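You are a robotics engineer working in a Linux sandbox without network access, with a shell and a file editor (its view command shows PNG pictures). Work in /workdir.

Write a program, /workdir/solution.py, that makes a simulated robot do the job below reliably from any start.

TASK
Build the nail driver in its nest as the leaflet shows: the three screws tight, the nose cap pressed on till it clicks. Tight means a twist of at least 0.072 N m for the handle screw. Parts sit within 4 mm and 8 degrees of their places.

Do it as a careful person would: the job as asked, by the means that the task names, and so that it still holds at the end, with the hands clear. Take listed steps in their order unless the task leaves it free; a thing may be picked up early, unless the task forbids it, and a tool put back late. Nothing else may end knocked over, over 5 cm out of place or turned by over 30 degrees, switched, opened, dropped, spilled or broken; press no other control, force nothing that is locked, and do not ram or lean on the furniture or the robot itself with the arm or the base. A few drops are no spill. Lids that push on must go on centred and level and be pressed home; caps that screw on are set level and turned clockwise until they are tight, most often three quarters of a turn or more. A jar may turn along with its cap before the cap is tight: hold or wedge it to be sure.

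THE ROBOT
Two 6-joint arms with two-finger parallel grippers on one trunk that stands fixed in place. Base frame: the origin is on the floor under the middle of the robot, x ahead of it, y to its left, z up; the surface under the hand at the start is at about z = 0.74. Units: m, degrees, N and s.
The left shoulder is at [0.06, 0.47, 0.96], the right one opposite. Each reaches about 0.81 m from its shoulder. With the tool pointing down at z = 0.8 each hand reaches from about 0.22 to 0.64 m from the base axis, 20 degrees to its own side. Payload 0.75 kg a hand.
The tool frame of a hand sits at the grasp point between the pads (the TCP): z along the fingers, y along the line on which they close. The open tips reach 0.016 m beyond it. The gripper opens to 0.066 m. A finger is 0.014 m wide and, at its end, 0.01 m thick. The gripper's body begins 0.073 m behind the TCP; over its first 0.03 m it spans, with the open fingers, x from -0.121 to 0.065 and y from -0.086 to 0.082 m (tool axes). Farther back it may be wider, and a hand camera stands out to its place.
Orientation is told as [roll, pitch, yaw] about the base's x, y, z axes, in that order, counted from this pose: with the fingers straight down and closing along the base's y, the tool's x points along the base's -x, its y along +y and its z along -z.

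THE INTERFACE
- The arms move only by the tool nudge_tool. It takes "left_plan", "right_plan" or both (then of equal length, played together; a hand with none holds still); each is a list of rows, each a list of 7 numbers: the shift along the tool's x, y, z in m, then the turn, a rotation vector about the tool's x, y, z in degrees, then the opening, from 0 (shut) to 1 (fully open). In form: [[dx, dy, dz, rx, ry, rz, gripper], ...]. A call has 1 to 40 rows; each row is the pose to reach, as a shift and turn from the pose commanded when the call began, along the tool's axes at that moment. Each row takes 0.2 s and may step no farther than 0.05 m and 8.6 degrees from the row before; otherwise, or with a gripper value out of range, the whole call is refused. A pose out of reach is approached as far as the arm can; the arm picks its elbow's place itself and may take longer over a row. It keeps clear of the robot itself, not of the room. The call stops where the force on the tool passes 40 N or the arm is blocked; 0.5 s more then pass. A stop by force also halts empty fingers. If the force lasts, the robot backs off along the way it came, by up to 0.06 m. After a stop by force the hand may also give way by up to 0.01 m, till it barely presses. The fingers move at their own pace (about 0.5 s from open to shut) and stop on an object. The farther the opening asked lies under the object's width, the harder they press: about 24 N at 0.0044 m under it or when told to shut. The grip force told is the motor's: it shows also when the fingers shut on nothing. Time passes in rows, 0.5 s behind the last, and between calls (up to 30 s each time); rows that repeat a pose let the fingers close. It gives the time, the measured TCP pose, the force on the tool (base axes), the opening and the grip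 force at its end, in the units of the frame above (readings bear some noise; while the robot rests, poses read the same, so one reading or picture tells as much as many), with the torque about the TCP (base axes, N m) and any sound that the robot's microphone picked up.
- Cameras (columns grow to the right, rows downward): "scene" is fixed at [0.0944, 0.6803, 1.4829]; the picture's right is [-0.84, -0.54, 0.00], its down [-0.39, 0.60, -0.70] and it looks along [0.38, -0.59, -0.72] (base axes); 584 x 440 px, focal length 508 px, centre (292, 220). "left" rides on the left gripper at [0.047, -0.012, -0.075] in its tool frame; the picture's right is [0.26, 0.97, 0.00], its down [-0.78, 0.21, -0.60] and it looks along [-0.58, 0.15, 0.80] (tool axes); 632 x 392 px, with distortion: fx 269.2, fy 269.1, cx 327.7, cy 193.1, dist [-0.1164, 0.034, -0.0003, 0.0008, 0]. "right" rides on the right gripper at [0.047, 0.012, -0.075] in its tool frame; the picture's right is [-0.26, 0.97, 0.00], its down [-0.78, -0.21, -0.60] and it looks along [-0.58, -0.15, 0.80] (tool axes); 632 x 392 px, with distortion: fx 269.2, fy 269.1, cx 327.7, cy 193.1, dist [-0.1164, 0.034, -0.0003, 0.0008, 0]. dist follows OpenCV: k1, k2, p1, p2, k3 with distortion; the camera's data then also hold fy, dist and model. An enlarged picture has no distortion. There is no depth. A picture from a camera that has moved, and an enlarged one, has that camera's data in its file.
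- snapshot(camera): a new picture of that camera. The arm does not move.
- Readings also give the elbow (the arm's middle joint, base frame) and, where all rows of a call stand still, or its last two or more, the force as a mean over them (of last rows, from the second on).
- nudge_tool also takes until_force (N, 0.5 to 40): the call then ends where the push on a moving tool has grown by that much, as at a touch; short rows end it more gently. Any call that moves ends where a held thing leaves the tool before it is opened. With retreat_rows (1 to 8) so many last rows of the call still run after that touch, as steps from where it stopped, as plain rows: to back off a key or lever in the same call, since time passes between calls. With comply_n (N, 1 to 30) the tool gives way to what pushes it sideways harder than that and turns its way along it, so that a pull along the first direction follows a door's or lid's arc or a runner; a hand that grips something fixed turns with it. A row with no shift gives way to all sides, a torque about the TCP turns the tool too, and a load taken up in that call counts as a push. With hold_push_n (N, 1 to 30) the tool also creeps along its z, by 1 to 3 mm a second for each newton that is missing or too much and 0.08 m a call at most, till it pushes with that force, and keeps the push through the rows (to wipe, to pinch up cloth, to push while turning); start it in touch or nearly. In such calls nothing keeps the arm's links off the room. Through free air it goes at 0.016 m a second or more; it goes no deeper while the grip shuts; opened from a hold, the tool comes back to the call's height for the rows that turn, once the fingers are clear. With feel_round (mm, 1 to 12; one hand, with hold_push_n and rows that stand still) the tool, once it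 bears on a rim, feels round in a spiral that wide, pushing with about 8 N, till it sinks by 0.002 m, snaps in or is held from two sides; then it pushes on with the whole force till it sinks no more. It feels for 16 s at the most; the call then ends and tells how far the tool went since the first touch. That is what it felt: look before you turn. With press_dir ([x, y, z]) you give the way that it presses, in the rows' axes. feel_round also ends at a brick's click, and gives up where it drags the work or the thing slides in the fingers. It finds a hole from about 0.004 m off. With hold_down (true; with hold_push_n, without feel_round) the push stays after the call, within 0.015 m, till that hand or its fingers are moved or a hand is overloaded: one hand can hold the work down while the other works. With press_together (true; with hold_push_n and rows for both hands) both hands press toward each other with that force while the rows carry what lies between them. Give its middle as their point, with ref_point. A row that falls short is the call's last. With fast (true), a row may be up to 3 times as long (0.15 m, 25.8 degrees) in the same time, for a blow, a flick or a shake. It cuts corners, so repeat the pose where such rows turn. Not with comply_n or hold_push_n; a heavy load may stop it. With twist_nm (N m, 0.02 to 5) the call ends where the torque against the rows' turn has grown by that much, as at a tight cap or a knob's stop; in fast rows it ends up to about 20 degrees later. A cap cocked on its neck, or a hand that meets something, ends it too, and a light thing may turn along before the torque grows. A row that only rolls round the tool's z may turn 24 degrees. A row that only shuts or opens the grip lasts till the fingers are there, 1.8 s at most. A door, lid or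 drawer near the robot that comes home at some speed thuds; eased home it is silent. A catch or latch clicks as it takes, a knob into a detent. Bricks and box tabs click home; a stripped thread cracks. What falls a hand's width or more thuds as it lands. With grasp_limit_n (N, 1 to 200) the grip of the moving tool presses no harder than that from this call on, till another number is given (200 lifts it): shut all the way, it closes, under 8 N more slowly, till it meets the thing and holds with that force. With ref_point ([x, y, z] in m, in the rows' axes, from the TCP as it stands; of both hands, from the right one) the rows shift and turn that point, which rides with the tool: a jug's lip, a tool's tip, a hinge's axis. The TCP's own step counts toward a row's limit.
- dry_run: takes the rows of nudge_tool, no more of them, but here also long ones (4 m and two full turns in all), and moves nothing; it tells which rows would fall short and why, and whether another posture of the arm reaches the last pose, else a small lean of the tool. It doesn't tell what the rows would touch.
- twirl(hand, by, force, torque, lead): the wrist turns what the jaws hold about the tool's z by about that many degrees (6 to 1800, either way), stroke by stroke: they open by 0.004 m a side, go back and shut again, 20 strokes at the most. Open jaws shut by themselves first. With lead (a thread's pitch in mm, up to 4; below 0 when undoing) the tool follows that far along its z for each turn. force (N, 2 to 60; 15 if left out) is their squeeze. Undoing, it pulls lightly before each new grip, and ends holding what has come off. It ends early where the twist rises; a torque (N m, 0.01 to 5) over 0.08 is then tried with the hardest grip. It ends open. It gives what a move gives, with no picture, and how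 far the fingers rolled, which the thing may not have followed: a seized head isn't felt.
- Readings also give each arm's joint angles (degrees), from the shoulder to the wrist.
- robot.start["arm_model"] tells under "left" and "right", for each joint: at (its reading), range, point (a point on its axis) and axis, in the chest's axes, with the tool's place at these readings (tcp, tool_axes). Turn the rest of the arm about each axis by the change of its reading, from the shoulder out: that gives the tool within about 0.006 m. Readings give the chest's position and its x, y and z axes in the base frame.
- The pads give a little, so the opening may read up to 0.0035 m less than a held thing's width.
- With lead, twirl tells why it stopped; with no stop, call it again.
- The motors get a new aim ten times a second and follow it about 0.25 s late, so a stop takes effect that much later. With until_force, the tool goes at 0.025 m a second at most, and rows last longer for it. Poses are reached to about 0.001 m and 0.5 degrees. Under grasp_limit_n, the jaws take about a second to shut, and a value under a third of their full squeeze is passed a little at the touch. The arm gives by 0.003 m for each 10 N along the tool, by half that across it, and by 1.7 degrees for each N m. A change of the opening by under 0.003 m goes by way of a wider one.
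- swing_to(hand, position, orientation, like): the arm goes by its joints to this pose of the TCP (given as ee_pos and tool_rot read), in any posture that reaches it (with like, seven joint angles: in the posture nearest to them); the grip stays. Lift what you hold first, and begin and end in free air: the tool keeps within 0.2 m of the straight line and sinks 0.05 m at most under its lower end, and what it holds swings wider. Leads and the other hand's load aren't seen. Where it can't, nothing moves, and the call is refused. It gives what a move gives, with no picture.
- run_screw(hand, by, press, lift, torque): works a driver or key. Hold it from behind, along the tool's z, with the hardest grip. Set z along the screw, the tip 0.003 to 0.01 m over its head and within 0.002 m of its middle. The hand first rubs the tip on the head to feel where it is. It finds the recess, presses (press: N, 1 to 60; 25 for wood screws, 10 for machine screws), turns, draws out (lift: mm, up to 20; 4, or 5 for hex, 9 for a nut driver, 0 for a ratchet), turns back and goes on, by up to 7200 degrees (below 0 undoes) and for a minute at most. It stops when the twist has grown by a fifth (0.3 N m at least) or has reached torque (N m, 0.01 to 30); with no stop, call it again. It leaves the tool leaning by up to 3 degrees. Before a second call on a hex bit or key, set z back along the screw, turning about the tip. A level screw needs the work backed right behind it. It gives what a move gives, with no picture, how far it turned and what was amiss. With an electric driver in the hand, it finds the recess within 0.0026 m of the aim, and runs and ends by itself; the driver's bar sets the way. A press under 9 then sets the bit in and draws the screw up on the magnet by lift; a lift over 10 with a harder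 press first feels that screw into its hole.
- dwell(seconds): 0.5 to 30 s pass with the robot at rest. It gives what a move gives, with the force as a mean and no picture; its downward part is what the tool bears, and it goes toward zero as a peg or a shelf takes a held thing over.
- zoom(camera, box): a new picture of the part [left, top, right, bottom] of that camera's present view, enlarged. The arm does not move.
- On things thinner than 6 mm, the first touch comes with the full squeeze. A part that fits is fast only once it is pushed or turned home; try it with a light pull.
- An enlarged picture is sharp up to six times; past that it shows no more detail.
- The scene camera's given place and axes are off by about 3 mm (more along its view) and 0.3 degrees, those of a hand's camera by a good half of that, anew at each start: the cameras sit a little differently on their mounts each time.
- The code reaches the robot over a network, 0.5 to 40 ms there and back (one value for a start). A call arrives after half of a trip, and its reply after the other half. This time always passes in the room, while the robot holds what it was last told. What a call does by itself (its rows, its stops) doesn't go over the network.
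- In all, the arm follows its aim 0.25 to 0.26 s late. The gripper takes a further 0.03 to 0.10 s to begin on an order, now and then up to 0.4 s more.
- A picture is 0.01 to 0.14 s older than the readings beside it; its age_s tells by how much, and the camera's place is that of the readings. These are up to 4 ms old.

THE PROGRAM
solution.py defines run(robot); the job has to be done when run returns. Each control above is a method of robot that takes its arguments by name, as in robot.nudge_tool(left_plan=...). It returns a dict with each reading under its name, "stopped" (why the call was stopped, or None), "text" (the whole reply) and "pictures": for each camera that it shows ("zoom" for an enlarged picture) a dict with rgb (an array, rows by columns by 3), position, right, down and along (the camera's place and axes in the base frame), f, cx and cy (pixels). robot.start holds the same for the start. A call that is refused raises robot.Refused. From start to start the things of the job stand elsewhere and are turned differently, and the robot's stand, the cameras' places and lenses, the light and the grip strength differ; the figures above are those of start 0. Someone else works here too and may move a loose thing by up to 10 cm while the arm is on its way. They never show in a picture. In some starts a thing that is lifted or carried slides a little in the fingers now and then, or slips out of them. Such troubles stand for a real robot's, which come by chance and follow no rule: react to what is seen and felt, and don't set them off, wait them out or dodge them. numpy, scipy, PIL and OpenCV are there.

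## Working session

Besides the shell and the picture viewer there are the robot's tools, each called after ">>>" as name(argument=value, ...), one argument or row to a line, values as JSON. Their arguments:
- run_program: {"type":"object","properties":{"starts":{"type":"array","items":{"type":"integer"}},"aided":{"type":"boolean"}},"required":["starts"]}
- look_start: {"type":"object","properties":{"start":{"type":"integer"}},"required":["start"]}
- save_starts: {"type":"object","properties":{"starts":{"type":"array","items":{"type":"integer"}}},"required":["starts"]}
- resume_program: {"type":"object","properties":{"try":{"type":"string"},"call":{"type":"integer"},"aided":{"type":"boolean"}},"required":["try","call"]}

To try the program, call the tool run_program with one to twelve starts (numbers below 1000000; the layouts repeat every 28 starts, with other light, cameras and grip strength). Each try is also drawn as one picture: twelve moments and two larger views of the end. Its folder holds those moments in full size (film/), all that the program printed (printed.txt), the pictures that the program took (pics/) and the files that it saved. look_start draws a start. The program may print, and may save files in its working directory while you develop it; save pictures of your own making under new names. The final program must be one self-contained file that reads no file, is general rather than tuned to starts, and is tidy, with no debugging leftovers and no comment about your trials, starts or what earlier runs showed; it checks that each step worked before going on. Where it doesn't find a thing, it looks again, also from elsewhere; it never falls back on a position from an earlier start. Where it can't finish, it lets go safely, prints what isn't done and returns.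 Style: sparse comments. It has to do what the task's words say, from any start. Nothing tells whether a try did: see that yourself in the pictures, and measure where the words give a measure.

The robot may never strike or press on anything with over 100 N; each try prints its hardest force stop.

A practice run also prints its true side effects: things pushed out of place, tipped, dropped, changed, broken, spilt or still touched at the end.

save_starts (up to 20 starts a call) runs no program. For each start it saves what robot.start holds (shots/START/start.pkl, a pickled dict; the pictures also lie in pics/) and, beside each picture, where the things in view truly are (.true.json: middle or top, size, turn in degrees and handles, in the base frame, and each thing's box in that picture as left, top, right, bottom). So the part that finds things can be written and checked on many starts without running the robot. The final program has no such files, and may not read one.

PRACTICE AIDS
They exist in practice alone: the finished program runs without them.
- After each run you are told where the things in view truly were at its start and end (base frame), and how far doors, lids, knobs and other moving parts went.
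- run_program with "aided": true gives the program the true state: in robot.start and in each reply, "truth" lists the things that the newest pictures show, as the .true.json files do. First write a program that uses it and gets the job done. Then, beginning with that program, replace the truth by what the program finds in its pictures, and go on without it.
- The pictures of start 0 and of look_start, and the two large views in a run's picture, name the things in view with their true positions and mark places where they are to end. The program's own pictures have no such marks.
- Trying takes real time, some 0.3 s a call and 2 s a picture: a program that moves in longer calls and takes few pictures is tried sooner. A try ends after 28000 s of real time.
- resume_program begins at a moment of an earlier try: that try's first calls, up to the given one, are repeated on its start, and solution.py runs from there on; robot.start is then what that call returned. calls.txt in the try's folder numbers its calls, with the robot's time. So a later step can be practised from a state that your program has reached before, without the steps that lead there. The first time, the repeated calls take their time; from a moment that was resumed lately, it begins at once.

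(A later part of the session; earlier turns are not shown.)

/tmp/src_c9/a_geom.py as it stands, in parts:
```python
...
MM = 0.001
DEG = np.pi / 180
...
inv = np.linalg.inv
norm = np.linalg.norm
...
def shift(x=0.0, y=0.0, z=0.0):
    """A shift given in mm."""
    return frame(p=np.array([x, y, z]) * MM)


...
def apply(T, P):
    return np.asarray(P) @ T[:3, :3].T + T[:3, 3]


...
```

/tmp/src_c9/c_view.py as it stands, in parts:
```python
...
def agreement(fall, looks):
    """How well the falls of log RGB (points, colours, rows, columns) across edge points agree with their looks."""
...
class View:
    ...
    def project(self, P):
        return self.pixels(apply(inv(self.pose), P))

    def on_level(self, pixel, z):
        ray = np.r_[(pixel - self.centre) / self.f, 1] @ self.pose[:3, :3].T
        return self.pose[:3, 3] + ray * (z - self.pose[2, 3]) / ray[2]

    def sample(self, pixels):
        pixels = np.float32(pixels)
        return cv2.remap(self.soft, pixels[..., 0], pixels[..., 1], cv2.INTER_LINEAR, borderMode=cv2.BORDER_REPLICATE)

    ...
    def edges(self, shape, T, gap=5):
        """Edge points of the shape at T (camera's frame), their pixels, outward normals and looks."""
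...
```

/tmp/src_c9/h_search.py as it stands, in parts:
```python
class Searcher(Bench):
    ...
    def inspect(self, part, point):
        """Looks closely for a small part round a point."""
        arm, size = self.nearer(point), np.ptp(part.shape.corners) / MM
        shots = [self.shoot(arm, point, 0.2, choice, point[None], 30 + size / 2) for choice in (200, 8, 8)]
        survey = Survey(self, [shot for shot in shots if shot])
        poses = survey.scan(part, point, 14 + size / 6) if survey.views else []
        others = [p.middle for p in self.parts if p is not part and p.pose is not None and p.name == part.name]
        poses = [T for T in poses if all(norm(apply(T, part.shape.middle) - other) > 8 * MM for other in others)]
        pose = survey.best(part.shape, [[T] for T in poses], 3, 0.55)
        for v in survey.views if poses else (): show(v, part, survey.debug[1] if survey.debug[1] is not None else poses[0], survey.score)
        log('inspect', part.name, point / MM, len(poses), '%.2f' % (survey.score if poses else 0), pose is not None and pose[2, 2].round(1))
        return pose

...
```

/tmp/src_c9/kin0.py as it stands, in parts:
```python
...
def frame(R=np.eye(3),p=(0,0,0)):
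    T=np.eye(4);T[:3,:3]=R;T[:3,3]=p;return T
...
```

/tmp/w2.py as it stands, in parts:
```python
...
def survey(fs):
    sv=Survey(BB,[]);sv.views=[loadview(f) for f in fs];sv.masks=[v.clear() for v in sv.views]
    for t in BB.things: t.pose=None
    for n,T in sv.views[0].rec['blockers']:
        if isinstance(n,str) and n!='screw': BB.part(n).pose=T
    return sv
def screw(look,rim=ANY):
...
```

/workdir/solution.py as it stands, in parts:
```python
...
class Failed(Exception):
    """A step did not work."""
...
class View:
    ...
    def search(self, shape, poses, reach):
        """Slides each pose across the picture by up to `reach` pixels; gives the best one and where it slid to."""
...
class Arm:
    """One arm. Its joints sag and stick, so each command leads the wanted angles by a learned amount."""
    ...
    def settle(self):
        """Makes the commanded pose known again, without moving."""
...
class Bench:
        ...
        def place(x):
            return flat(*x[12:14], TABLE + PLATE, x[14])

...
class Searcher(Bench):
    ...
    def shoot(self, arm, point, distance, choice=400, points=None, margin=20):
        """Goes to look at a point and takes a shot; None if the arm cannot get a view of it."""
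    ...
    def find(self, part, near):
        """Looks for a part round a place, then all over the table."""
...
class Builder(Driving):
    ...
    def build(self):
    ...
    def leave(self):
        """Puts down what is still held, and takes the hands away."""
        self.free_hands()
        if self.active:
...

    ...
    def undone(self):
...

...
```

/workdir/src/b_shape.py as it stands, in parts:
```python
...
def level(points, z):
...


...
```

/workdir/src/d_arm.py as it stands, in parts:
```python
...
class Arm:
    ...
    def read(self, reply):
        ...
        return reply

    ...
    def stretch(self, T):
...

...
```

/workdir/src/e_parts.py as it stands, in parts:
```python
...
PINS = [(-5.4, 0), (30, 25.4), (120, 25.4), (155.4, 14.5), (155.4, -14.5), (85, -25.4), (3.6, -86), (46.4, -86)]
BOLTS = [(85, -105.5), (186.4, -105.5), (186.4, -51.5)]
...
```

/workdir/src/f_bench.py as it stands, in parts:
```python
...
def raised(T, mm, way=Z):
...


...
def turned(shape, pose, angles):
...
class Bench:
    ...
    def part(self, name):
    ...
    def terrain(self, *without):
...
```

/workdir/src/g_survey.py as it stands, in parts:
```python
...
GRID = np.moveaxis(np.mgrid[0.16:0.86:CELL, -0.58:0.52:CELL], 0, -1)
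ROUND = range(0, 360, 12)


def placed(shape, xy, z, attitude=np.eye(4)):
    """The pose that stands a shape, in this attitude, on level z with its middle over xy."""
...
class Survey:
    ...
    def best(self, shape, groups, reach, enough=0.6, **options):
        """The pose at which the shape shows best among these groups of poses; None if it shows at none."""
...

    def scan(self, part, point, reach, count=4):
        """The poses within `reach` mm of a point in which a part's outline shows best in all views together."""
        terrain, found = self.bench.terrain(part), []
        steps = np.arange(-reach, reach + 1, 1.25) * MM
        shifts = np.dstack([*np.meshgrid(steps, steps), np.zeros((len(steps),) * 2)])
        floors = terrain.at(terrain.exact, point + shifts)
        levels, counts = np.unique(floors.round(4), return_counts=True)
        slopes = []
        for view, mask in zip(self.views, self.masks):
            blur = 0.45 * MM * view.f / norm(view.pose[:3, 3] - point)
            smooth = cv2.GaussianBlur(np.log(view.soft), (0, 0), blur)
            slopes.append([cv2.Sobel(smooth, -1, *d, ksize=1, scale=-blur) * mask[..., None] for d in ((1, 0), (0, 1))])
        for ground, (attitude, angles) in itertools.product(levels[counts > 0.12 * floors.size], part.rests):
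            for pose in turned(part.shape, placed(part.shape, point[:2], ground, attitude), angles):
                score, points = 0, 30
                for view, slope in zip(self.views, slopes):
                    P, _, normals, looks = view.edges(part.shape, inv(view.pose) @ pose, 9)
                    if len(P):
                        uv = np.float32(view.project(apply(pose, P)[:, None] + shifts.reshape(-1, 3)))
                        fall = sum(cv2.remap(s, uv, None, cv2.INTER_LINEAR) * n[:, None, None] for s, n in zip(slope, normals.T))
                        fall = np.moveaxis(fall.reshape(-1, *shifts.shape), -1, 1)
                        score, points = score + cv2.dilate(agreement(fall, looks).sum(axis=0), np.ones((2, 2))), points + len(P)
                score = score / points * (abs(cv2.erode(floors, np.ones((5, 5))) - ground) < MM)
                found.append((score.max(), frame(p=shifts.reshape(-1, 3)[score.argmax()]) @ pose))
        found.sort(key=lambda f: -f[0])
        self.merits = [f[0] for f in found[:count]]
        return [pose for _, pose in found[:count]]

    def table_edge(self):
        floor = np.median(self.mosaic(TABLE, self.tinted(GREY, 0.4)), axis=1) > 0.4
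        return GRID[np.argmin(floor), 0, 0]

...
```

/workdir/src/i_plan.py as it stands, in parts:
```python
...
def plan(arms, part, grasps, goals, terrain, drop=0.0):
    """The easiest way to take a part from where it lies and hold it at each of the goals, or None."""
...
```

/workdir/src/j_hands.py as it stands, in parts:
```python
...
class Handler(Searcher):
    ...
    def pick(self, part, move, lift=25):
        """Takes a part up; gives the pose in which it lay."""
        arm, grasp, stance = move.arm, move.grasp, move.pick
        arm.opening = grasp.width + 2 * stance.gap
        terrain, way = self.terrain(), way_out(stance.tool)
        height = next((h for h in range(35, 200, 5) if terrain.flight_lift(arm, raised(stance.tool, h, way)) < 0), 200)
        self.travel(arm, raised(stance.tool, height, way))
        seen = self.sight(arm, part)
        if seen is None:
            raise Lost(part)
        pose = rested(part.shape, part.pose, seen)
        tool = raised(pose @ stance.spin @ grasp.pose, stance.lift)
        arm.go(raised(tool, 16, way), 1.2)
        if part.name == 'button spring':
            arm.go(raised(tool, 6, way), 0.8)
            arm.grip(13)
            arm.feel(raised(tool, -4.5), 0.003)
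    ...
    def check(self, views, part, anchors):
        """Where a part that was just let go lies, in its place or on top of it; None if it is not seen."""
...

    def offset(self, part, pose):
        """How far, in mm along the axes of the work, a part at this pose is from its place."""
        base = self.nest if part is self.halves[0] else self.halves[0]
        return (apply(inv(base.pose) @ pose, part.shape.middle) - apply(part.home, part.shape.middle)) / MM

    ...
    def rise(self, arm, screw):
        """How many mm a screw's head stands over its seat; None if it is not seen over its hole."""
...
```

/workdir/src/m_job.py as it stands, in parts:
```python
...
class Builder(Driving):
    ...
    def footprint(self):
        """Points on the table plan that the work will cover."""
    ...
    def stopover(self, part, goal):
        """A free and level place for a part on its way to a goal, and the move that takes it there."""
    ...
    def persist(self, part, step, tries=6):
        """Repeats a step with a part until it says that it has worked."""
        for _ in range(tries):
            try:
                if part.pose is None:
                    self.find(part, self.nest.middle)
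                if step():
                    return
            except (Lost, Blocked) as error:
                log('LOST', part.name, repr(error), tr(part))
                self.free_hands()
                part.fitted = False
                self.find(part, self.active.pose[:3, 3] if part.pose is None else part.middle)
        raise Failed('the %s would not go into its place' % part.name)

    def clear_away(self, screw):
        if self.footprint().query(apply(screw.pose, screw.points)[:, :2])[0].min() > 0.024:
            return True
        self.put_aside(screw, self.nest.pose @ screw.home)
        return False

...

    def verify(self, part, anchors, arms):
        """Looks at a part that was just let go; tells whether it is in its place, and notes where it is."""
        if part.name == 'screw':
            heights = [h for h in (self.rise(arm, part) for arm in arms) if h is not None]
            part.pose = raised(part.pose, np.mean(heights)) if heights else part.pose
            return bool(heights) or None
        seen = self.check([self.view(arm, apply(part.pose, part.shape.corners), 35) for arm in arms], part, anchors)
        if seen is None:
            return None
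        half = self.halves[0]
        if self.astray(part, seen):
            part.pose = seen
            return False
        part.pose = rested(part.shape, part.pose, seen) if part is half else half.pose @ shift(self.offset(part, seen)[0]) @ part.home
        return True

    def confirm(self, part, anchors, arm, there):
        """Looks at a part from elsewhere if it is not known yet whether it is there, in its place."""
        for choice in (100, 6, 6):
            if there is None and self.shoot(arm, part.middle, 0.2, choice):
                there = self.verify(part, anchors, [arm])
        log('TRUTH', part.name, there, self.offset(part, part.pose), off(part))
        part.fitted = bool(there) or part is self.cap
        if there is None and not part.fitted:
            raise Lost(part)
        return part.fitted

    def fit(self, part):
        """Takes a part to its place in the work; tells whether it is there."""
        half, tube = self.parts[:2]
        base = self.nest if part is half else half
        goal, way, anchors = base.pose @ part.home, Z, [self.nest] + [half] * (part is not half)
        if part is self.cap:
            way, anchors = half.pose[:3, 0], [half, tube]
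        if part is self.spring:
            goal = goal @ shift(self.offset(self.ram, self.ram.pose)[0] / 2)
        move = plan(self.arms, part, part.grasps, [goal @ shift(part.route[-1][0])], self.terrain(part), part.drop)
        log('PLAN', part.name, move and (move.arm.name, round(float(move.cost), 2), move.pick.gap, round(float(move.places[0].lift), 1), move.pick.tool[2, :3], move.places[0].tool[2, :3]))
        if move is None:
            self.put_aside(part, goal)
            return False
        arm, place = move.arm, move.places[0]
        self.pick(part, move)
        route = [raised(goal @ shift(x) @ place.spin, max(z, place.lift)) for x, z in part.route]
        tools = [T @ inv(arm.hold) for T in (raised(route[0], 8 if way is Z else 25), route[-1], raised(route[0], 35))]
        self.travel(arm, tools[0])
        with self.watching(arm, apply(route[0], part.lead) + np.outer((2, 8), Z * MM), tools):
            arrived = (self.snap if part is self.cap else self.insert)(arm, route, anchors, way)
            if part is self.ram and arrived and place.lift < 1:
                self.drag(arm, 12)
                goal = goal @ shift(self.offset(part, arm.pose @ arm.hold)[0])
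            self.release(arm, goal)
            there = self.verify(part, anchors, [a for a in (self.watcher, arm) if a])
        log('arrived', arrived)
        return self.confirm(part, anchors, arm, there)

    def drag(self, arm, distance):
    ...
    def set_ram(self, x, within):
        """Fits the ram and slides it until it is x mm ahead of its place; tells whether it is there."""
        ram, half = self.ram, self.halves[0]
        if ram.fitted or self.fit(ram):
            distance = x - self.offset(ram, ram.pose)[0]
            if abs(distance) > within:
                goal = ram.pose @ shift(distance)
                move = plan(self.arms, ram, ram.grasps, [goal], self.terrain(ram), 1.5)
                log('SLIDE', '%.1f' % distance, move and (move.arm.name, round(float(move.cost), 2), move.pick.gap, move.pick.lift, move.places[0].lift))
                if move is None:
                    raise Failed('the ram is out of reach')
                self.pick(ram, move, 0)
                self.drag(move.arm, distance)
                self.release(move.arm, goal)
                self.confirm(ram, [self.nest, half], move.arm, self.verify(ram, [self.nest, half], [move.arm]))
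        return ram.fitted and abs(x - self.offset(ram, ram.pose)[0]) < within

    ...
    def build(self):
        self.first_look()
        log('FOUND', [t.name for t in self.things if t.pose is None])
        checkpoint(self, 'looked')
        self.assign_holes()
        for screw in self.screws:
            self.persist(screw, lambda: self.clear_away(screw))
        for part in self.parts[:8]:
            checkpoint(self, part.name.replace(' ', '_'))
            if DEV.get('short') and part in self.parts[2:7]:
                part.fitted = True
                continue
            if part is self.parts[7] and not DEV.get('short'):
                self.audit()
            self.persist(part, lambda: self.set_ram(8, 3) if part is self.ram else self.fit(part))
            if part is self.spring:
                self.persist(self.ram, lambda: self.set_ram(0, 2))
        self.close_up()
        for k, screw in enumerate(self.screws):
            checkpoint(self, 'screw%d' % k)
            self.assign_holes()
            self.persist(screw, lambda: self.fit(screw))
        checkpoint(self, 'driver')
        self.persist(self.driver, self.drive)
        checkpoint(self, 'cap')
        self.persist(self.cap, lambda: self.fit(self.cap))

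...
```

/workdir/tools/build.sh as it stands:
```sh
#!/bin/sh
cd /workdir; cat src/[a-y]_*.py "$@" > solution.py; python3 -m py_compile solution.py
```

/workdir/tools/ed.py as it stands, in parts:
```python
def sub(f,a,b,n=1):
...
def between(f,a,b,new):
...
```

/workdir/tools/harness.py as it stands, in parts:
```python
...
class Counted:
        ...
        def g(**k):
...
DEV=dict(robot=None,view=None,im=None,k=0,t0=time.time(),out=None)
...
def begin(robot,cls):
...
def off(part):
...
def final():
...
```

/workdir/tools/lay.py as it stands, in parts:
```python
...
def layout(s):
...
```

```bash
cd /workdir; cat > /tmp/e3.py <<'EOF'
exec(open('/workdir/tools/ed.py').read())
between('h_search.py',"        others = [p.middle","        for v in survey.views if",'''        others = [p.middle for p in self.parts if p is not part and p.pose is not None and p.name == part.name]
        others = np.vstack([apply(self.nest.pose, level(PINS + BOLTS, 0) * MM), *others])[:, :2]
        poses = [T for T in poses if norm(apply(T, part.shape.middle)[:2] - others, axis=1).min() > 7 * MM]
        pose = survey.best(part.shape, [[T] for T in poses], 3, 0.6 if part.name == 'screw' else 0.55)
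''')
sub('g_survey.py',"def scan(self, part, point, reach, count=4):","def scan(self, part, point, reach):")
between('g_survey.py',"            for pose in turned(part.shape, placed(part.shape, point[:2]","    def table_edge",'''            tried = []
            for pose in turned(part.shape, placed(part.shape, point[:2], ground, attitude), angles):
                score, points = 0, 30
                for view, slope in zip(self.views, slopes):
                    P, _, normals, looks = view.edges(part.shape, inv(view.pose) @ pose, 9)
                    if len(P):
                        uv = np.float32(view.project(apply(pose, P)[:, None] + shifts.reshape(-1, 3)))
                        fall = sum(cv2.remap(s, uv, None, cv2.INTER_LINEAR) * n[:, None, None] for s, n in zip(slope, normals.T))
                        fall = np.moveaxis(fall.reshape(-1, *shifts.shape), -1, 1)
                        score, points = score + cv2.dilate(agreement(fall, looks).sum(axis=0), np.ones((2, 2))), points + len(P)
                score = score / points * (abs(cv2.erode(floors, np.ones((5, 5))) - ground) < MM)
                tried.append((score.max(), frame(p=shifts.reshape(-1, 3)[score.argmax()]) @ pose))
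            found += sorted(tried, key=lambda f: -f[0])[:3]
        found.sort(key=lambda f: -f[0])
        self.merits = [f[0] for f in found]
        return [pose for merit, pose in found if merit > 0.6 * found[0][0]]

''')
sub('g_survey.py',"ROUND = range(0, 360, 12)\n","")
between('c_view.py',"    def on_level","    def sample","")
EOF
python3 /tmp/e3.py; cat tools/dev.py | head -30; cat > /tmp/feas.py <<'EOF'
exec(open('/workdir/tools/lay.py').read())
import sys
for s in range(int(sys.argv[1]),28,2):
    B,T=layout(s);out=[]
    for p in B.parts[:12]:
        goal=B.nest.pose@p.home
        if p is B.spring: goal=goal@shift(4)
        if p.pose is None: out.append('%s ?'%p.name[:3]);p.pose=goal;continue
        m=plan(B.arms,p,p.grasps,[goal@shift(p.route[-1][0])],B.terrain(p),p.drop)
        out.append('%s %s'%(p.name[:3],'--' if m is None else '%s%.1f/%.0f'%(m.arm.name[0],m.cost,m.places[0].lift)))
        p.pose=goal
        if p is B.ram:
            p.pose=goal@shift(-5);m=plan(B.arms,p,p.grasps,[goal@shift(8)],B.terrain(p),1.5);out.append('sl '+('--' if m is None else '%.1f'%m.cost));p.pose=goal@shift(8)
        if p is B.spring:
            r=B.ram;m=plan(B.arms,r,r.grasps,[B.nest.pose@r.home],B.terrain(r),1.5);out.append('sl '+('--' if m is None else '%.1f'%m.cost));r.pose=B.nest.pose@r.home
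    d=B.driver
    if d.pose is not None:
        m=plan(B.arms,d,d.grasps,[raised(B.nest.pose@s_.home,9) for s_ in B.screws],B.terrain(d),1);out.append('drv '+('--' if m is None else '%s%.1f'%(m.arm.name[0],m.cost)))
    print(s,' '.join(out),flush=True)
EOF
(time python3 /tmp/feas.py 0 > /tmp/o0.txt 2>&1 &  python3 /tmp/feas.py 1 > /tmp/o1.txt 2>&1; wait); sort -n /tmp/o0.txt /tmp/o1.txt
```

```text
import sys,time,pickle,glob; sys.path.insert(0,'/workdir/tools'); sys.path.insert(0,'/workdir/src')
from viz import save,grid,ortho
from scipy.spatial import cKDTree
for f in sorted(glob.glob('/workdir/src/[a-y]_*.py')): exec(compile(open(f).read(),f,'exec'))
np.set_printoptions(precision=2,suppress=True,linewidth=200)
U6=np.r_[[MM]*3,[DEG]*3]
def draw(v,shape,pose,col=(0,255,0),im=None,gain=None,gap=3):
    if im is None:
        gain=gain or min(2.5,130/np.median(v.rgb[...,0]))
        im=np.clip(v.rgb*float(gain),0,255).astype(np.uint8)
    _,uv,n,_=v.edges(shape,inv(v.pose)@pose,gap)
    for p in uv: im[int(round(p[1])),int(round(p[0]))]=col
    return im
def campose(p): return frame(Rotation.from_matrix(np.array([p['right'],p['down'],p['along']]).T).as_matrix(),p['position'])
def bundle(make,par,items,rounds=6,sig=2.0,wide=(4,2),fixed=()):
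    """items: [view,pose,prior pose,cov,*args]; refines dict par of make(par,*args)"""
    keys=[k for k in par if k not in fixed];par=dict(par);p0=np.array([par[k] for k in keys],float)
    for w in np.geomspace(*wide,rounds):
        A=np.eye(len(keys))/sig**2;b=(p0-[par[k] for k in keys])/sig**2;gs=[];cache={}
        for it in items:
            v,T,prior,cov=it[:4];a=tuple(it[4:])
            if a not in cache: cache[a]=[make(par,*a)]+[make({**par,k:par[k]+.05},*a) for k in keys]
            S=cache[a][0]
            T,_,g=v.fit(S,prior,cov,w,T);it[1]=T;gs.append(g);C=inv(v.pose)@T
            P,uv,n,looks=v.edges(S,C)
            if len(P)<8: continue
            off=np.arange(-w-1,w+1.01,.25);s=v.strength(uv,n,looks,off)
            k=np.argmax(np.sqrt(np.maximum(s,0))*np.exp(-(off/w/1.5)**2)*(s>=np.roll(s,1,1))*(s>np.roll(s,-1,1)),1);miss=off[k]
            wt=np.clip((s[np.arange(len(k)),k]-.02)/.08,0,1)/(1+(miss/(.5*w))**2)**2/2
            seen=apply(C,P);sl=np.c_[n,-np.sum(n*seen[:,:2],1)/seen[:,2]]*v.f/seen[:,2:]@C[:3,:3];J=np.c_[sl,np.cross(P,sl)]
0 peg l0.0/0 tub r0.7/0 buf r2.9/4 ram r1.0/0 sl 1.9 ram r1.4/1 sl 1.6 but r2.6/4 but l0.4/0 dri l0.0/0 scr l0.5/4 scr l0.7/4 scr r1.1/4 cap r0.0/0 drv r11.8
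1 peg l1.9/0 tub -- buf r1.5/4 ram r0.6/1 sl 1.9 ram r0.3/0 sl 0.9 but r1.5/4 but l0.7/0 dri l2.0/0 scr r1.2/4 scr r0.5/4 scr r0.5/4 cap r0.0/0 drv r11.8
2 peg l0.8/0 tub r0.0/0 buf r0.9/3 ram r0.1/0 sl 1.9 ram r0.0/0 sl 0.9 but r0.6/2 but l0.8/0 dri l3.0/0 scr r0.7/4 scr r0.5/4 scr -- cap r0.0/0 drv r11.8
3 peg l0.4/0 tub r1.2/0 buf r2.3/4 ram r1.3/0 sl 1.9 ram r1.0/0 sl 1.4 but r1.6/3 but r3.8/0 dri l2.3/0 scr r2.0/4 scr r0.5/4 scr r0.8/4 cap r0.0/0 drv r11.8
4 peg l0.2/0 tub r0.4/0 buf r1.4/3 ram r0.7/0 sl 1.9 ram r0.4/0 sl 0.9 but r1.0/2 but l0.0/0 dri l1.5/0 scr l0.5/4 scr -- scr r0.6/4 cap r0.0/0 drv r11.8
5 peg l0.7/0 tub ? buf ? ram ? ram ? but ? but l1.5/0 dri l5.5/0 scr r2.0/4 scr r0.5/4 scr r0.8/4 cap ? drv r11.8
6 peg l0.2/0 tub ? buf ? ram ? ram ? but ? but l0.0/0 dri l0.2/0 scr r1.2/4 scr r0.5/4 scr -- cap ? drv r11.8
7 peg l1.9/0 tub r0.5/0 buf r1.4/3 ram r0.8/0 sl 1.9 ram r0.3/0 sl 0.9 but r0.9/2 but -- dri l5.1/0 scr r1.2/4 scr r0.5/4 scr r0.5/4 cap r0.0/0 drv r11.8
8 peg l0.0/0 tub r1.2/0 buf r2.7/4 ram l0.6/0 sl 1.9 ram r1.4/1 sl 1.6 but r1.9/3 but -- dri l0.0/0 scr r2.4/4 scr r0.5/4 scr l0.5/4 cap r0.0/0 drv r11.8
9 peg l0.8/0 tub ? buf ? ram ? ram ? but ? but r0.5/0 dri l0.8/0 scr r0.7/4 scr -- scr r0.5/4 cap ? drv r11.8
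10 peg l0.2/0 tub ? buf ? ram ? ram ? but ? but r0.2/0 dri l0.2/0 scr -- scr r0.5/4 scr r0.6/4 cap ? drv r11.8
11 peg r1.5/0 tub r0.0/0 buf r0.7/3 ram r0.0/0 sl 1.9 ram r0.0/0 sl 0.9 but r0.8/2 but r0.3/0 dri -- scr r0.5/4 scr -- scr r0.5/4 cap r0.0/0 drv r11.8
12 peg l0.0/0 tub ? buf ? ram ? ram ? but ? but l0.0/0 dri l0.0/0 scr l1.5/4 scr r0.5/4 scr r1.1/4 cap ? drv r11.8
13 peg l0.7/0 tub ? buf ? ram ? ram ? but ? but -- dri l1.7/0 scr -- scr r0.5/4 scr r0.8/4 cap ? drv r11.8
14 peg l0.8/0 tub ? buf ? ram ? ram ? but ? but l0.2/0 dri l0.8/0 scr r0.7/4 scr r0.5/4 scr -- cap ? drv r11.8
15 peg l0.0/0 tub r2.6/0 buf -- ram l2.1/0 sl 1.9 ram r4.6/6 sl 1.5 but r4.8/4 but l0.5/0 dri l0.0/0 scr l1.1/4 scr l0.6/4 scr -- cap r0.1/0 drv r11.8
16 peg l0.6/0 tub r0.7/0 buf l5.0/3 ram l0.3/0 sl 1.9 ram l1.9/0 sl 0.9 but -- but l1.6/0 dri l0.0/0 scr l0.5/4 scr l0.6/3 scr r2.2/4 cap r0.0/0 drv r11.8
17 peg l0.7/0 tub ? buf ? ram ? ram ? but ? but l0.2/0 dri l0.8/0 scr r2.0/4 scr -- scr ? cap ?
18 peg l0.2/0 tub ? buf ? ram ? ram ? but ? but l0.0/0 dri -- scr r1.2/4 scr r0.5/4 scr r0.6/4 cap ? drv r11.8
19 peg r2.1/0 tub ? buf ? ram ? ram ? but ? but -- dri r3.7/0 scr r0.7/4 scr r0.5/4 scr r0.5/4 cap ? drv r11.8
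20 peg l2.7/0 tub r0.0/0 buf r0.7/3 ram r0.0/0 sl 1.9 ram r0.2/0 sl 0.9 but r0.6/2 but r1.5/0 dri l2.7/0 scr r0.5/4 scr -- scr r0.5/4 cap r0.0/0 drv r11.8
21 peg l0.2/0 tub ? buf ? ram ? ram ? but ? but -- dri l0.3/0 scr l6.9/7 scr l0.6/4 scr l0.9/4 cap ? drv r11.8
22 peg l0.0/0 tub ? buf ? ram ? ram ? but ? but r0.7/0 dri l2.2/0 scr l0.7/4 scr r0.5/4 scr l0.5/4 cap ? drv r11.8
23 peg l0.2/0 tub ? buf ? ram ? ram ? but ? but l0.0/0 dri l1.5/0 scr -- scr r0.5/4 scr r0.6/4 cap ? drv r11.8
24 peg l0.0/0 tub r0.0/0 buf r1.1/3 ram r0.0/0 sl 1.9 ram r0.0/0 sl 0.9 but r1.3/4 but l0.0/0 dri l0.1/0 scr l1.2/4 scr -- scr r0.9/4 cap r0.0/0 drv r11.8
25 peg l0.2/0 tub ? buf ? ram ? ram ? but ? but r0.1/0 dri -- scr l0.5/4 scr r1.2/4 scr r0.6/4 cap ? drv r11.8
26 peg r1.1/0 tub ? buf ? ram ? ram ? but ? but -- dri -- scr r0.7/4 scr r0.5/4 scr -- cap ? drv r11.8
27 peg r1.1/0 tub r0.2/0 buf r0.9/3 ram r0.1/0 sl 1.9 ram r0.0/0 sl 0.9 but r0.9/2 but r0.0/0 dri r3.2/0 scr r3.2/4 scr r0.5/4 scr r0.5/4 cap r0.0/0 drv r11.8
real	2m53.877s
user	2m36.467s
sys	0m12.113s
```

```bash
cd /workdir; ls runs/*/state_looked.pkl | sed 's/.*start\([0-9]*\).*/\1/' | awk '{print $1%28}' | sort -n | uniq | tr '\n' ' '; cat > /tmp/feas2.py <<'EOF'
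exec(open('/workdir/tools/lay.py').read())
log=lambda *a:None
import sys
def prep(s):
    B,T=layout(s);B.__class__=Builder
    for sc in B.screws:
        if sc.pose is not None and B.footprint().query(apply(sc.pose, sc.points)[:, :2])[0].min() < 0.024: sc.pose=None
    return B
for s,k in ((1,1),(15,2),(16,5),(11,7),(18,7),(25,7),(26,7),(7,6),(8,6),(13,6),(19,6),(21,6),(26,6)):
    B=prep(s)
    for p in B.parts[:k]: p.pose=B.nest.pose@p.home
    p=B.parts[k];goal=B.nest.pose@p.home
    m=plan(B.arms,p,p.grasps,[goal],B.terrain(p),p.drop)
    print(s,p.name,m and (m.arm.name,m.cost),'at',p.middle/MM,'nest',B.nest.pose[:2,3]/MM)
    for a in B.arms:
        t=np.array([g.pose for g in p.grasps])
        def least(P,spins):
            T=(P@spins)[:,None]@t;lean=np.arccos(np.clip(-T[..., 2, 2], -1, 1)) / DEG
            return np.where(lean<46,a.stretch(T),9).min(axis=0)
        print('   ',a.name,np.maximum(least(p.pose,p.spins),least(goal,p.plays)).min().round(3),least(p.pose,p.spins).min().round(3),least(goal,p.plays).min().round(3))
    if m is None:
        t0=time.time();c,pose,mv=B.stopover(p,goal);print('    stop',c,mv and (mv.arm.name,round(mv.cost,1),apply(pose,p.shape.middle)/MM),'%.0fs'%(time.time()-t0))
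EOF
python3 /tmp/feas2.py
```

```text
0 1 2 3 4 5 7 9 10 11 13 16 19 21 1 tube ('right', np.float64(0.22402116660823085)) at [ 596.15 -196.99  762.  ] nest [462.  15.]
    left 0.693 0.693 0.597
    right 0.449 0.449 0.344
15 buffer None at [511.23 -95.3  759.  ] nest [462. 165.]
    left 0.575 0.575 0.372
    right 0.579 0.438 0.579
    stop inf None 3s
16 button spring None at [ 474.37 -174.06  752.5 ] nest [377. 184.]
    left 0.616 0.616 0.265
    right 0.542 0.363 0.542
    stop 0.926019671535613 ('right', np.float64(0.0), array([272.37, -47.67, 744.5 ])) 1s
11 drilled half None at [726.84 127.08 748.5 ] nest [412. -35.]
    left 0.591 0.591 0.541
    right 0.751 0.751 0.379
    stop 8.040997540807066 ('left', np.float64(5.8), array([348.19, 114.78, 748.5 ])) 1s
18 drilled half None at [559.91  74.85 748.5 ] nest [412.  65.]
    left 0.602 0.501 0.443
    right 0.646 0.598 0.43
    stop 1.4894722592095966 ('left', np.float64(0.8), array([486.09, 171.38, 748.5 ])) 1s
25 drilled half None at [657.93 239.83 748.5 ] nest [412.  65.]
    left 0.594 0.527 0.443
    right 0.798 0.798 0.43
    stop 1.9014710747459749 ('left', np.float64(1.1), array([560.35, 175.16, 748.5 ])) 1s
26 drilled half None at [551.   109.82 748.5 ] nest [462. -35.]
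    left 0.651 0.412 0.552
    right 0.636 0.624 0.425
    stop 2.3313193292721666 ('left', np.float64(0.4), array([381.15,  89.94, 748.5 ])) 1s
7 button None at [561.77  44.74 747.  ] nest [462.  15.]
    left 0.658 0.658 0.495
    right 0.638 0.56 0.462
    stop 2.7786788517152914 ('left', np.float64(1.8), array([512.04,  81.08, 747.  ])) 1s
8 button None at [609.87 125.68 747.  ] nest [412. 115.]
    left 0.639 0.639 0.393
    right 0.717 0.664 0.497
    stop 1.871447520762253 ('left', np.float64(1.4), array([506.57, 142.25, 747.  ])) 1s
13 button None at [645.35 276.03 747.  ] nest [462.  65.]
    left 0.595 0.479 0.463
    right 0.85 0.85 0.494
    stop 1.3196682203920351 ('left', np.float64(0.4), array([477.04, 192.22, 747.  ])) 0s
19 button None at [ 621.83 -110.31  747.  ] nest [462. -35.]
    left 0.78 0.779 0.531
    right 0.597 0.533 0.433
    stop 3.069521024903263 ('right', np.float64(2.3), array([ 561.5 , -248.59,  747.  ])) 0s
21 button None at [ 469.19 -172.71  747.  ] nest [462. 165.]
    left 0.712 0.712 0.409
    right 0.567 0.367 0.567
    stop 1.4076339061628427 ('right', np.float64(0.0), array([385.19, -68.92, 747.  ])) 0s
26 button None at [553.69 -29.16 747.  ] nest [462. -35.]
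    left 0.676 0.676 0.531
    right 0.593 0.509 0.433
    stop 2.315203186053693 ('right', np.float64(1.6), array([ 549.82, -183.62,  747.  ])) 0s
```

```bash
cd /workdir; cat > tools/main_dev.py <<'EOF'
def run(robot):
    B=begin(robot,Builder)
    import re
    m=re.search(r'start(\d+)',os.getcwd());k=int(m.group(1)) if m else int(abs(sum(robot.start['left_joint angles']))*10)
    DEV['short']=k in (124,126,134,136) if m else k%3==0
    DEV['feel']=k in (124,134,118,129,132,137) if m else k%2==0
    log('MODE',os.getcwd(),k,DEV['short'],DEV['feel'])
    try: B.build()
    except Exception: log(traceback.format_exc())
    try: B.leave()
    except Exception: log(traceback.format_exc())
    log('UNDONE',B.undone());print('UNDONE',B.undone()[:2])
    try: final()
    except Exception: log(traceback.format_exc())
EOF
tools/build.sh tools/harness.py tools/main_dev.py; python3 tools/lint.py solution.py
```

```text
undefined set()
self attrs set()
unused {'last', 'run', '__getattr__', 'restore', '_'}
```

```bash
cd /workdir; cat > /tmp/e4.py <<'EOF'
exec(open('/workdir/tools/ed.py').read())
between('m_job.py',"                part.fitted = False\n                self.find","        raise Failed('the %s would","                self.relocate(part)\n")
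sub('m_job.py',"    def clear_away(self",'''    def relocate(self, part):
        """Finds a part again, which may also lie in its place or on it."""
        near, part.fitted = self.active.pose[:3, 3] if part.pose is None else part.middle, False
        if part is not self.driver and all(p.fitted for p in self.parts[:min(self.parts.index(part), 8)]):
            home = self.base(part).pose @ part.home
            if norm((near - apply(home, part.shape.middle))[:2]) < 0.03:
                part.pose = home if part.pose is None else part.pose
                if self.confirm(part, self.active) is not None:
                    return
        self.find(part, near)

    def clear_away(self''')
between('m_job.py',"    def verify(self","        if seen is None:",'''    def verify(self, part, arms):
        """Tells whether a part is in its place (None if it is not seen), and notes where it is."""
        if part.name == 'screw':
            heights = [h for h in (self.rise(arm, part) for arm in arms) if h is not None]
            part.pose = raised(self.halves[0].pose @ part.home, np.mean(heights)) if heights else part.pose
            return bool(heights) or None
        seen = self.check([self.view(arm, apply(part.pose, part.shape.corners), 35) for arm in arms], part, self.anchors(part))
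''')
between('m_job.py',"    def confirm(self","        if part is self.spring:",'''    def confirm(self, part, arm, there=None):
        """Looks at a part from elsewhere, unless it is known already whether it is there, in its place."""
        for choice in (100, 6, 6):
            if there is None and self.shoot(arm, part.middle, 0.2, choice):
                there = self.verify(part, [arm])
        log('TRUTH', part.name, there, self.offset(part, part.pose), off(part))
        part.fitted = bool(there) or part is self.cap
        return there

    def fit(self, part):
        """Takes a part to its place in the work; tells whether it is there."""
        goal, anchors = self.base(part).pose @ part.home, self.anchors(part)
        way = goal[:3, 0] if part is self.cap else Z
''')
sub('m_job.py',"there = self.verify(part, anchors, [a for","there = self.verify(part, [a for")
sub('m_job.py',"        return self.confirm(part, anchors, arm, there)\n","""        if self.confirm(part, arm, there) is None and not part.fitted:
            self.find(part, part.middle)
        return part.fitted
""")
sub('m_job.py',"self.confirm(ram, [self.nest, half], move.arm, self.verify(ram, [self.nest, half], [move.arm]))","self.confirm(ram, move.arm, self.verify(ram, [move.arm]))")
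sub('m_job.py',"ram, half = self.ram, self.halves[0]\n        if ram.fitted","ram = self.ram\n        if ram.fitted")
sub('m_job.py',"if part is self.ram else self.fit(part))","if part is self.ram else part.fitted or self.fit(part))")
sub('m_job.py',"self.persist(screw, lambda: self.fit(screw))","self.persist(screw, lambda: screw.fitted or self.fit(screw))")
sub('j_hands.py','''        base = self.nest if part is self.halves[0] else self.halves[0]
        return (apply(inv(base.pose) @ pose,''','''        return (apply(inv(self.base(part).pose) @ pose,''')
sub('j_hands.py',"    def offset(self",'''    def base(self, part):
        return self.nest if part is self.halves[0] else self.halves[0]

    def anchors(self, part):
        """The things by which the cameras take their bearings at a part's place."""
        return self.parts[:2] if part is self.cap else list(dict.fromkeys([self.nest, self.base(part)]))

    def offset(self''')
EOF
python3 /tmp/e4.py; tools/build.sh tools/harness.py tools/main_dev.py; python3 tools/lint.py solution.py; sed -n '/def persist/,/def close_up/p' src/m_job.py
```

```text
undefined set()
self attrs set()
unused {'_', 'run', 'last', 'restore', '__getattr__'}
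    def persist(self, part, step, tries=6):
        """Repeats a step with a part until it says that it has worked."""
        for _ in range(tries):
            try:
                if part.pose is None:
                    self.find(part, self.nest.middle)
                if step():
                    return
            except (Lost, Blocked) as error:
                log('LOST', part.name, repr(error), tr(part))
                self.free_hands()
                self.relocate(part)
        raise Failed('the %s would not go into its place' % part.name)

    def relocate(self, part):
        """Finds a part again, which may also lie in its place or on it."""
        near, part.fitted = self.active.pose[:3, 3] if part.pose is None else part.middle, False
        if part is not self.driver and all(p.fitted for p in self.parts[:min(self.parts.index(part), 8)]):
            home = self.base(part).pose @ part.home
            if norm((near - apply(home, part.shape.middle))[:2]) < 0.03:
                part.pose = home if part.pose is None else part.pose
                if self.confirm(part, self.active) is not None:
                    return
        self.find(part, near)

    def clear_away(self, screw):
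        if self.footprint().query(apply(screw.pose, screw.points)[:, :2])[0].min() > 0.024:
            return True
        self.put_aside(screw, self.nest.pose @ screw.home)
        return False

    def assign_holes(self):
        screws = [s for s in self.screws if not s.fitted]
        homes = min(itertools.permutations(s.home for s in screws), key=lambda homes: sum(
            min(ranked(self.arms, s, s.grasps, s.pose, [self.nest.pose @ home])[0][0], 10)
            for s, home in zip(screws, homes) if s.pose is not None))
        for screw, home in zip(screws, homes):
            screw.home = home

    def snap(self, arm, route, anchors, way):
        """Slides the held cap over the tube's end and pushes harder and harder, until it clicks."""
        def note(tag, reply):
            v = self.view(self.watcher or arm, arm.pose[None, :3, 3], 60); show(v, arm.held, arm.pose @ arm.hold, 0)
            log(tag, reply['stopped'], said(reply), off(arm.held), off(self.parts[0]), off(self.parts[1]), apply(inv(self.parts[0].pose), (arm.pose @ arm.hold)[:3, 3]) / MM)
        for _ in range(3):
            if DEV.get('feel'):
                self.align(arm, raised(route[0], -4, way), anchors, inv(self.locate(arm, anchors)))
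                reply = arm.play([arm.aim] * 3, hold_push_n=15, feel_round=5, press_dir=list(-way @ arm.forward(arm.aim)[:3, :3]))
                note('feel', reply)
                arm.settle()
                if 'click' in reply['text']:
                    return
                on = True
            else:
                on = self.insert(arm, route, anchors, way)
            if on:
                tool = arm.pose
                for force in range(4, 34, 4):
                    reply = arm.push(raised(tool, (arm.pose - tool)[:3, 3] @ way / MM - 4, way), -force * way, 0.6)
                    note('snap %d' % force, reply)
                    if 'click' in reply['text']:
                        return
                    if reply['stopped']:
                        break
                arm.go(raised(arm.pose, 30, way))
        raise Failed('the cap would not click on')

    def verify(self, part, arms):
        """Tells whether a part is in its place (None if it is not seen), and notes where it is."""
        if part.name == 'screw':
            heights = [h for h in (self.rise(arm, part) for arm in arms) if h is not None]
            part.pose = raised(self.halves[0].pose @ part.home, np.mean(heights)) if heights else part.pose
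            return bool(heights) or None
        seen = self.check([self.view(arm, apply(part.pose, part.shape.corners), 35) for arm in arms], part, self.anchors(part))
        if seen is None:
            return None
        half = self.halves[0]
        if self.astray(part, seen):
            part.pose = seen
            return False
        part.pose = rested(part.shape, part.pose, seen) if part is half else half.pose @ shift(self.offset(part, seen)[0]) @ part.home
        return True

    def confirm(self, part, arm, there=None):
        """Looks at a part from elsewhere, unless it is known already whether it is there, in its place."""
        for choice in (100, 6, 6):
            if there is None and self.shoot(arm, part.middle, 0.2, choice):
                there = self.verify(part, [arm])
        log('TRUTH', part.name, there, self.offset(part, part.pose), off(part))
        part.fitted = bool(there) or part is self.cap
        return there

    def fit(self, part):
        """Takes a part to its place in the work; tells whether it is there."""
        goal, anchors = self.base(part).pose @ part.home, self.anchors(part)
        way = goal[:3, 0] if part is self.cap else Z
        if part is self.spring:
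            goal = goal @ shift(self.offset(self.ram, self.ram.pose)[0] / 2)
        move = plan(self.arms, part, part.grasps, [goal @ shift(part.route[-1][0])], self.terrain(part), part.drop)
        log('PLAN', part.name, move and (move.arm.name, round(float(move.cost), 2), move.pick.gap, round(float(move.places[0].lift), 1), move.pick.tool[2, :3], move.places[0].tool[2, :3]))
        if move is None:
            self.put_aside(part, goal)
            return False
        arm, place = move.arm, move.places[0]
        self.pick(part, move)
        route = [raised(goal @ shift(x) @ place.spin, max(z, place.lift)) for x, z in part.route]
        tools = [T @ inv(arm.hold) for T in (raised(route[0], 8 if way is Z else 25), route[-1], raised(route[0], 35))]
        self.travel(arm, tools[0])
        with self.watching(arm, apply(route[0], part.lead) + np.outer((2, 8), Z * MM), tools):
            arrived = (self.snap if part is self.cap else self.insert)(arm, route, anchors, way)
            if part is self.ram and arrived and place.lift < 1:
                self.drag(arm, 12)
                goal = goal @ shift(self.offset(part, arm.pose @ arm.hold)[0])
            self.release(arm, goal)
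            there = self.verify(part, [a for a in (self.watcher, arm) if a])
        log('arrived', arrived)
        if self.confirm(part, arm, there) is None and not part.fitted:
            self.find(part, part.middle)
        return part.fitted

    def drag(self, arm, distance):
        """Slides what the hand holds along the channel."""
        along = self.halves[0].pose[:3, 0]
        tool = raised(raised(arm.pose, distance, along), -0.7)
        for _ in range(3):
            arm.feel(tool, 0.003)
            log('drag', arm.miss(tool) @ self.nest.pose[:3, :3])
            if abs(arm.miss(tool) @ along) < 1.2:
                break

    def set_ram(self, x, within):
        """Fits the ram and slides it until it is x mm ahead of its place; tells whether it is there."""
        ram = self.ram
        if ram.fitted or self.fit(ram):
            distance = x - self.offset(ram, ram.pose)[0]
            if abs(distance) > within:
                goal = ram.pose @ shift(distance)
                move = plan(self.arms, ram, ram.grasps, [goal], self.terrain(ram), 1.5)
                log('SLIDE', '%.1f' % distance, move and (move.arm.name, round(float(move.cost), 2), move.pick.gap, move.pick.lift, move.places[0].lift))
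                if move is None:
                    raise Failed('the ram is out of reach')
                self.pick(ram, move, 0)
                self.drag(move.arm, distance)
                self.release(move.arm, goal)
                self.confirm(ram, move.arm, self.verify(ram, [move.arm]))
        return ram.fitted and abs(x - self.offset(ram, ram.pose)[0]) < within

    def audit(self):
        half = self.halves[0]
        shots = [self.shoot(self.nearer(half.middle), apply(half.pose, np.array([60, -15, 17]) * MM), 0.2, choice, apply(half.pose, half.shape.corners), 10) for choice in (200, 8)]
        for part in self.parts[2:7]:
            seen = self.check([self.recall(shot) for shot in shots if shot], part, [self.nest, half])
            log('AUDIT', part.name, seen is not None and (self.astray(part, seen), self.offset(part, seen)), off(part))

    def build(self):
        self.first_look()
        log('FOUND', [t.name for t in self.things if t.pose is None])
        checkpoint(self, 'looked')
        self.assign_holes()
        for screw in self.screws:
            self.persist(screw, lambda: self.clear_away(screw))
        for part in self.parts[:8]:
            checkpoint(self, part.name.replace(' ', '_'))
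            if DEV.get('short') and part in self.parts[2:7]:
                part.fitted = True
                continue
            if part is self.parts[7] and not DEV.get('short'):
                self.audit()
            self.persist(part, lambda: self.set_ram(8, 3) if part is self.ram else part.fitted or self.fit(part))
            if part is self.spring:
                self.persist(self.ram, lambda: self.set_ram(0, 2))
        self.close_up()
        for k, screw in enumerate(self.screws):
            checkpoint(self, 'screw%d' % k)
            self.assign_holes()
            self.persist(screw, lambda: screw.fitted or self.fit(screw))
        checkpoint(self, 'driver')
        self.persist(self.driver, self.drive)
        checkpoint(self, 'cap')
        self.persist(self.cap, lambda: self.fit(self.cap))

    def close_up(self):
```

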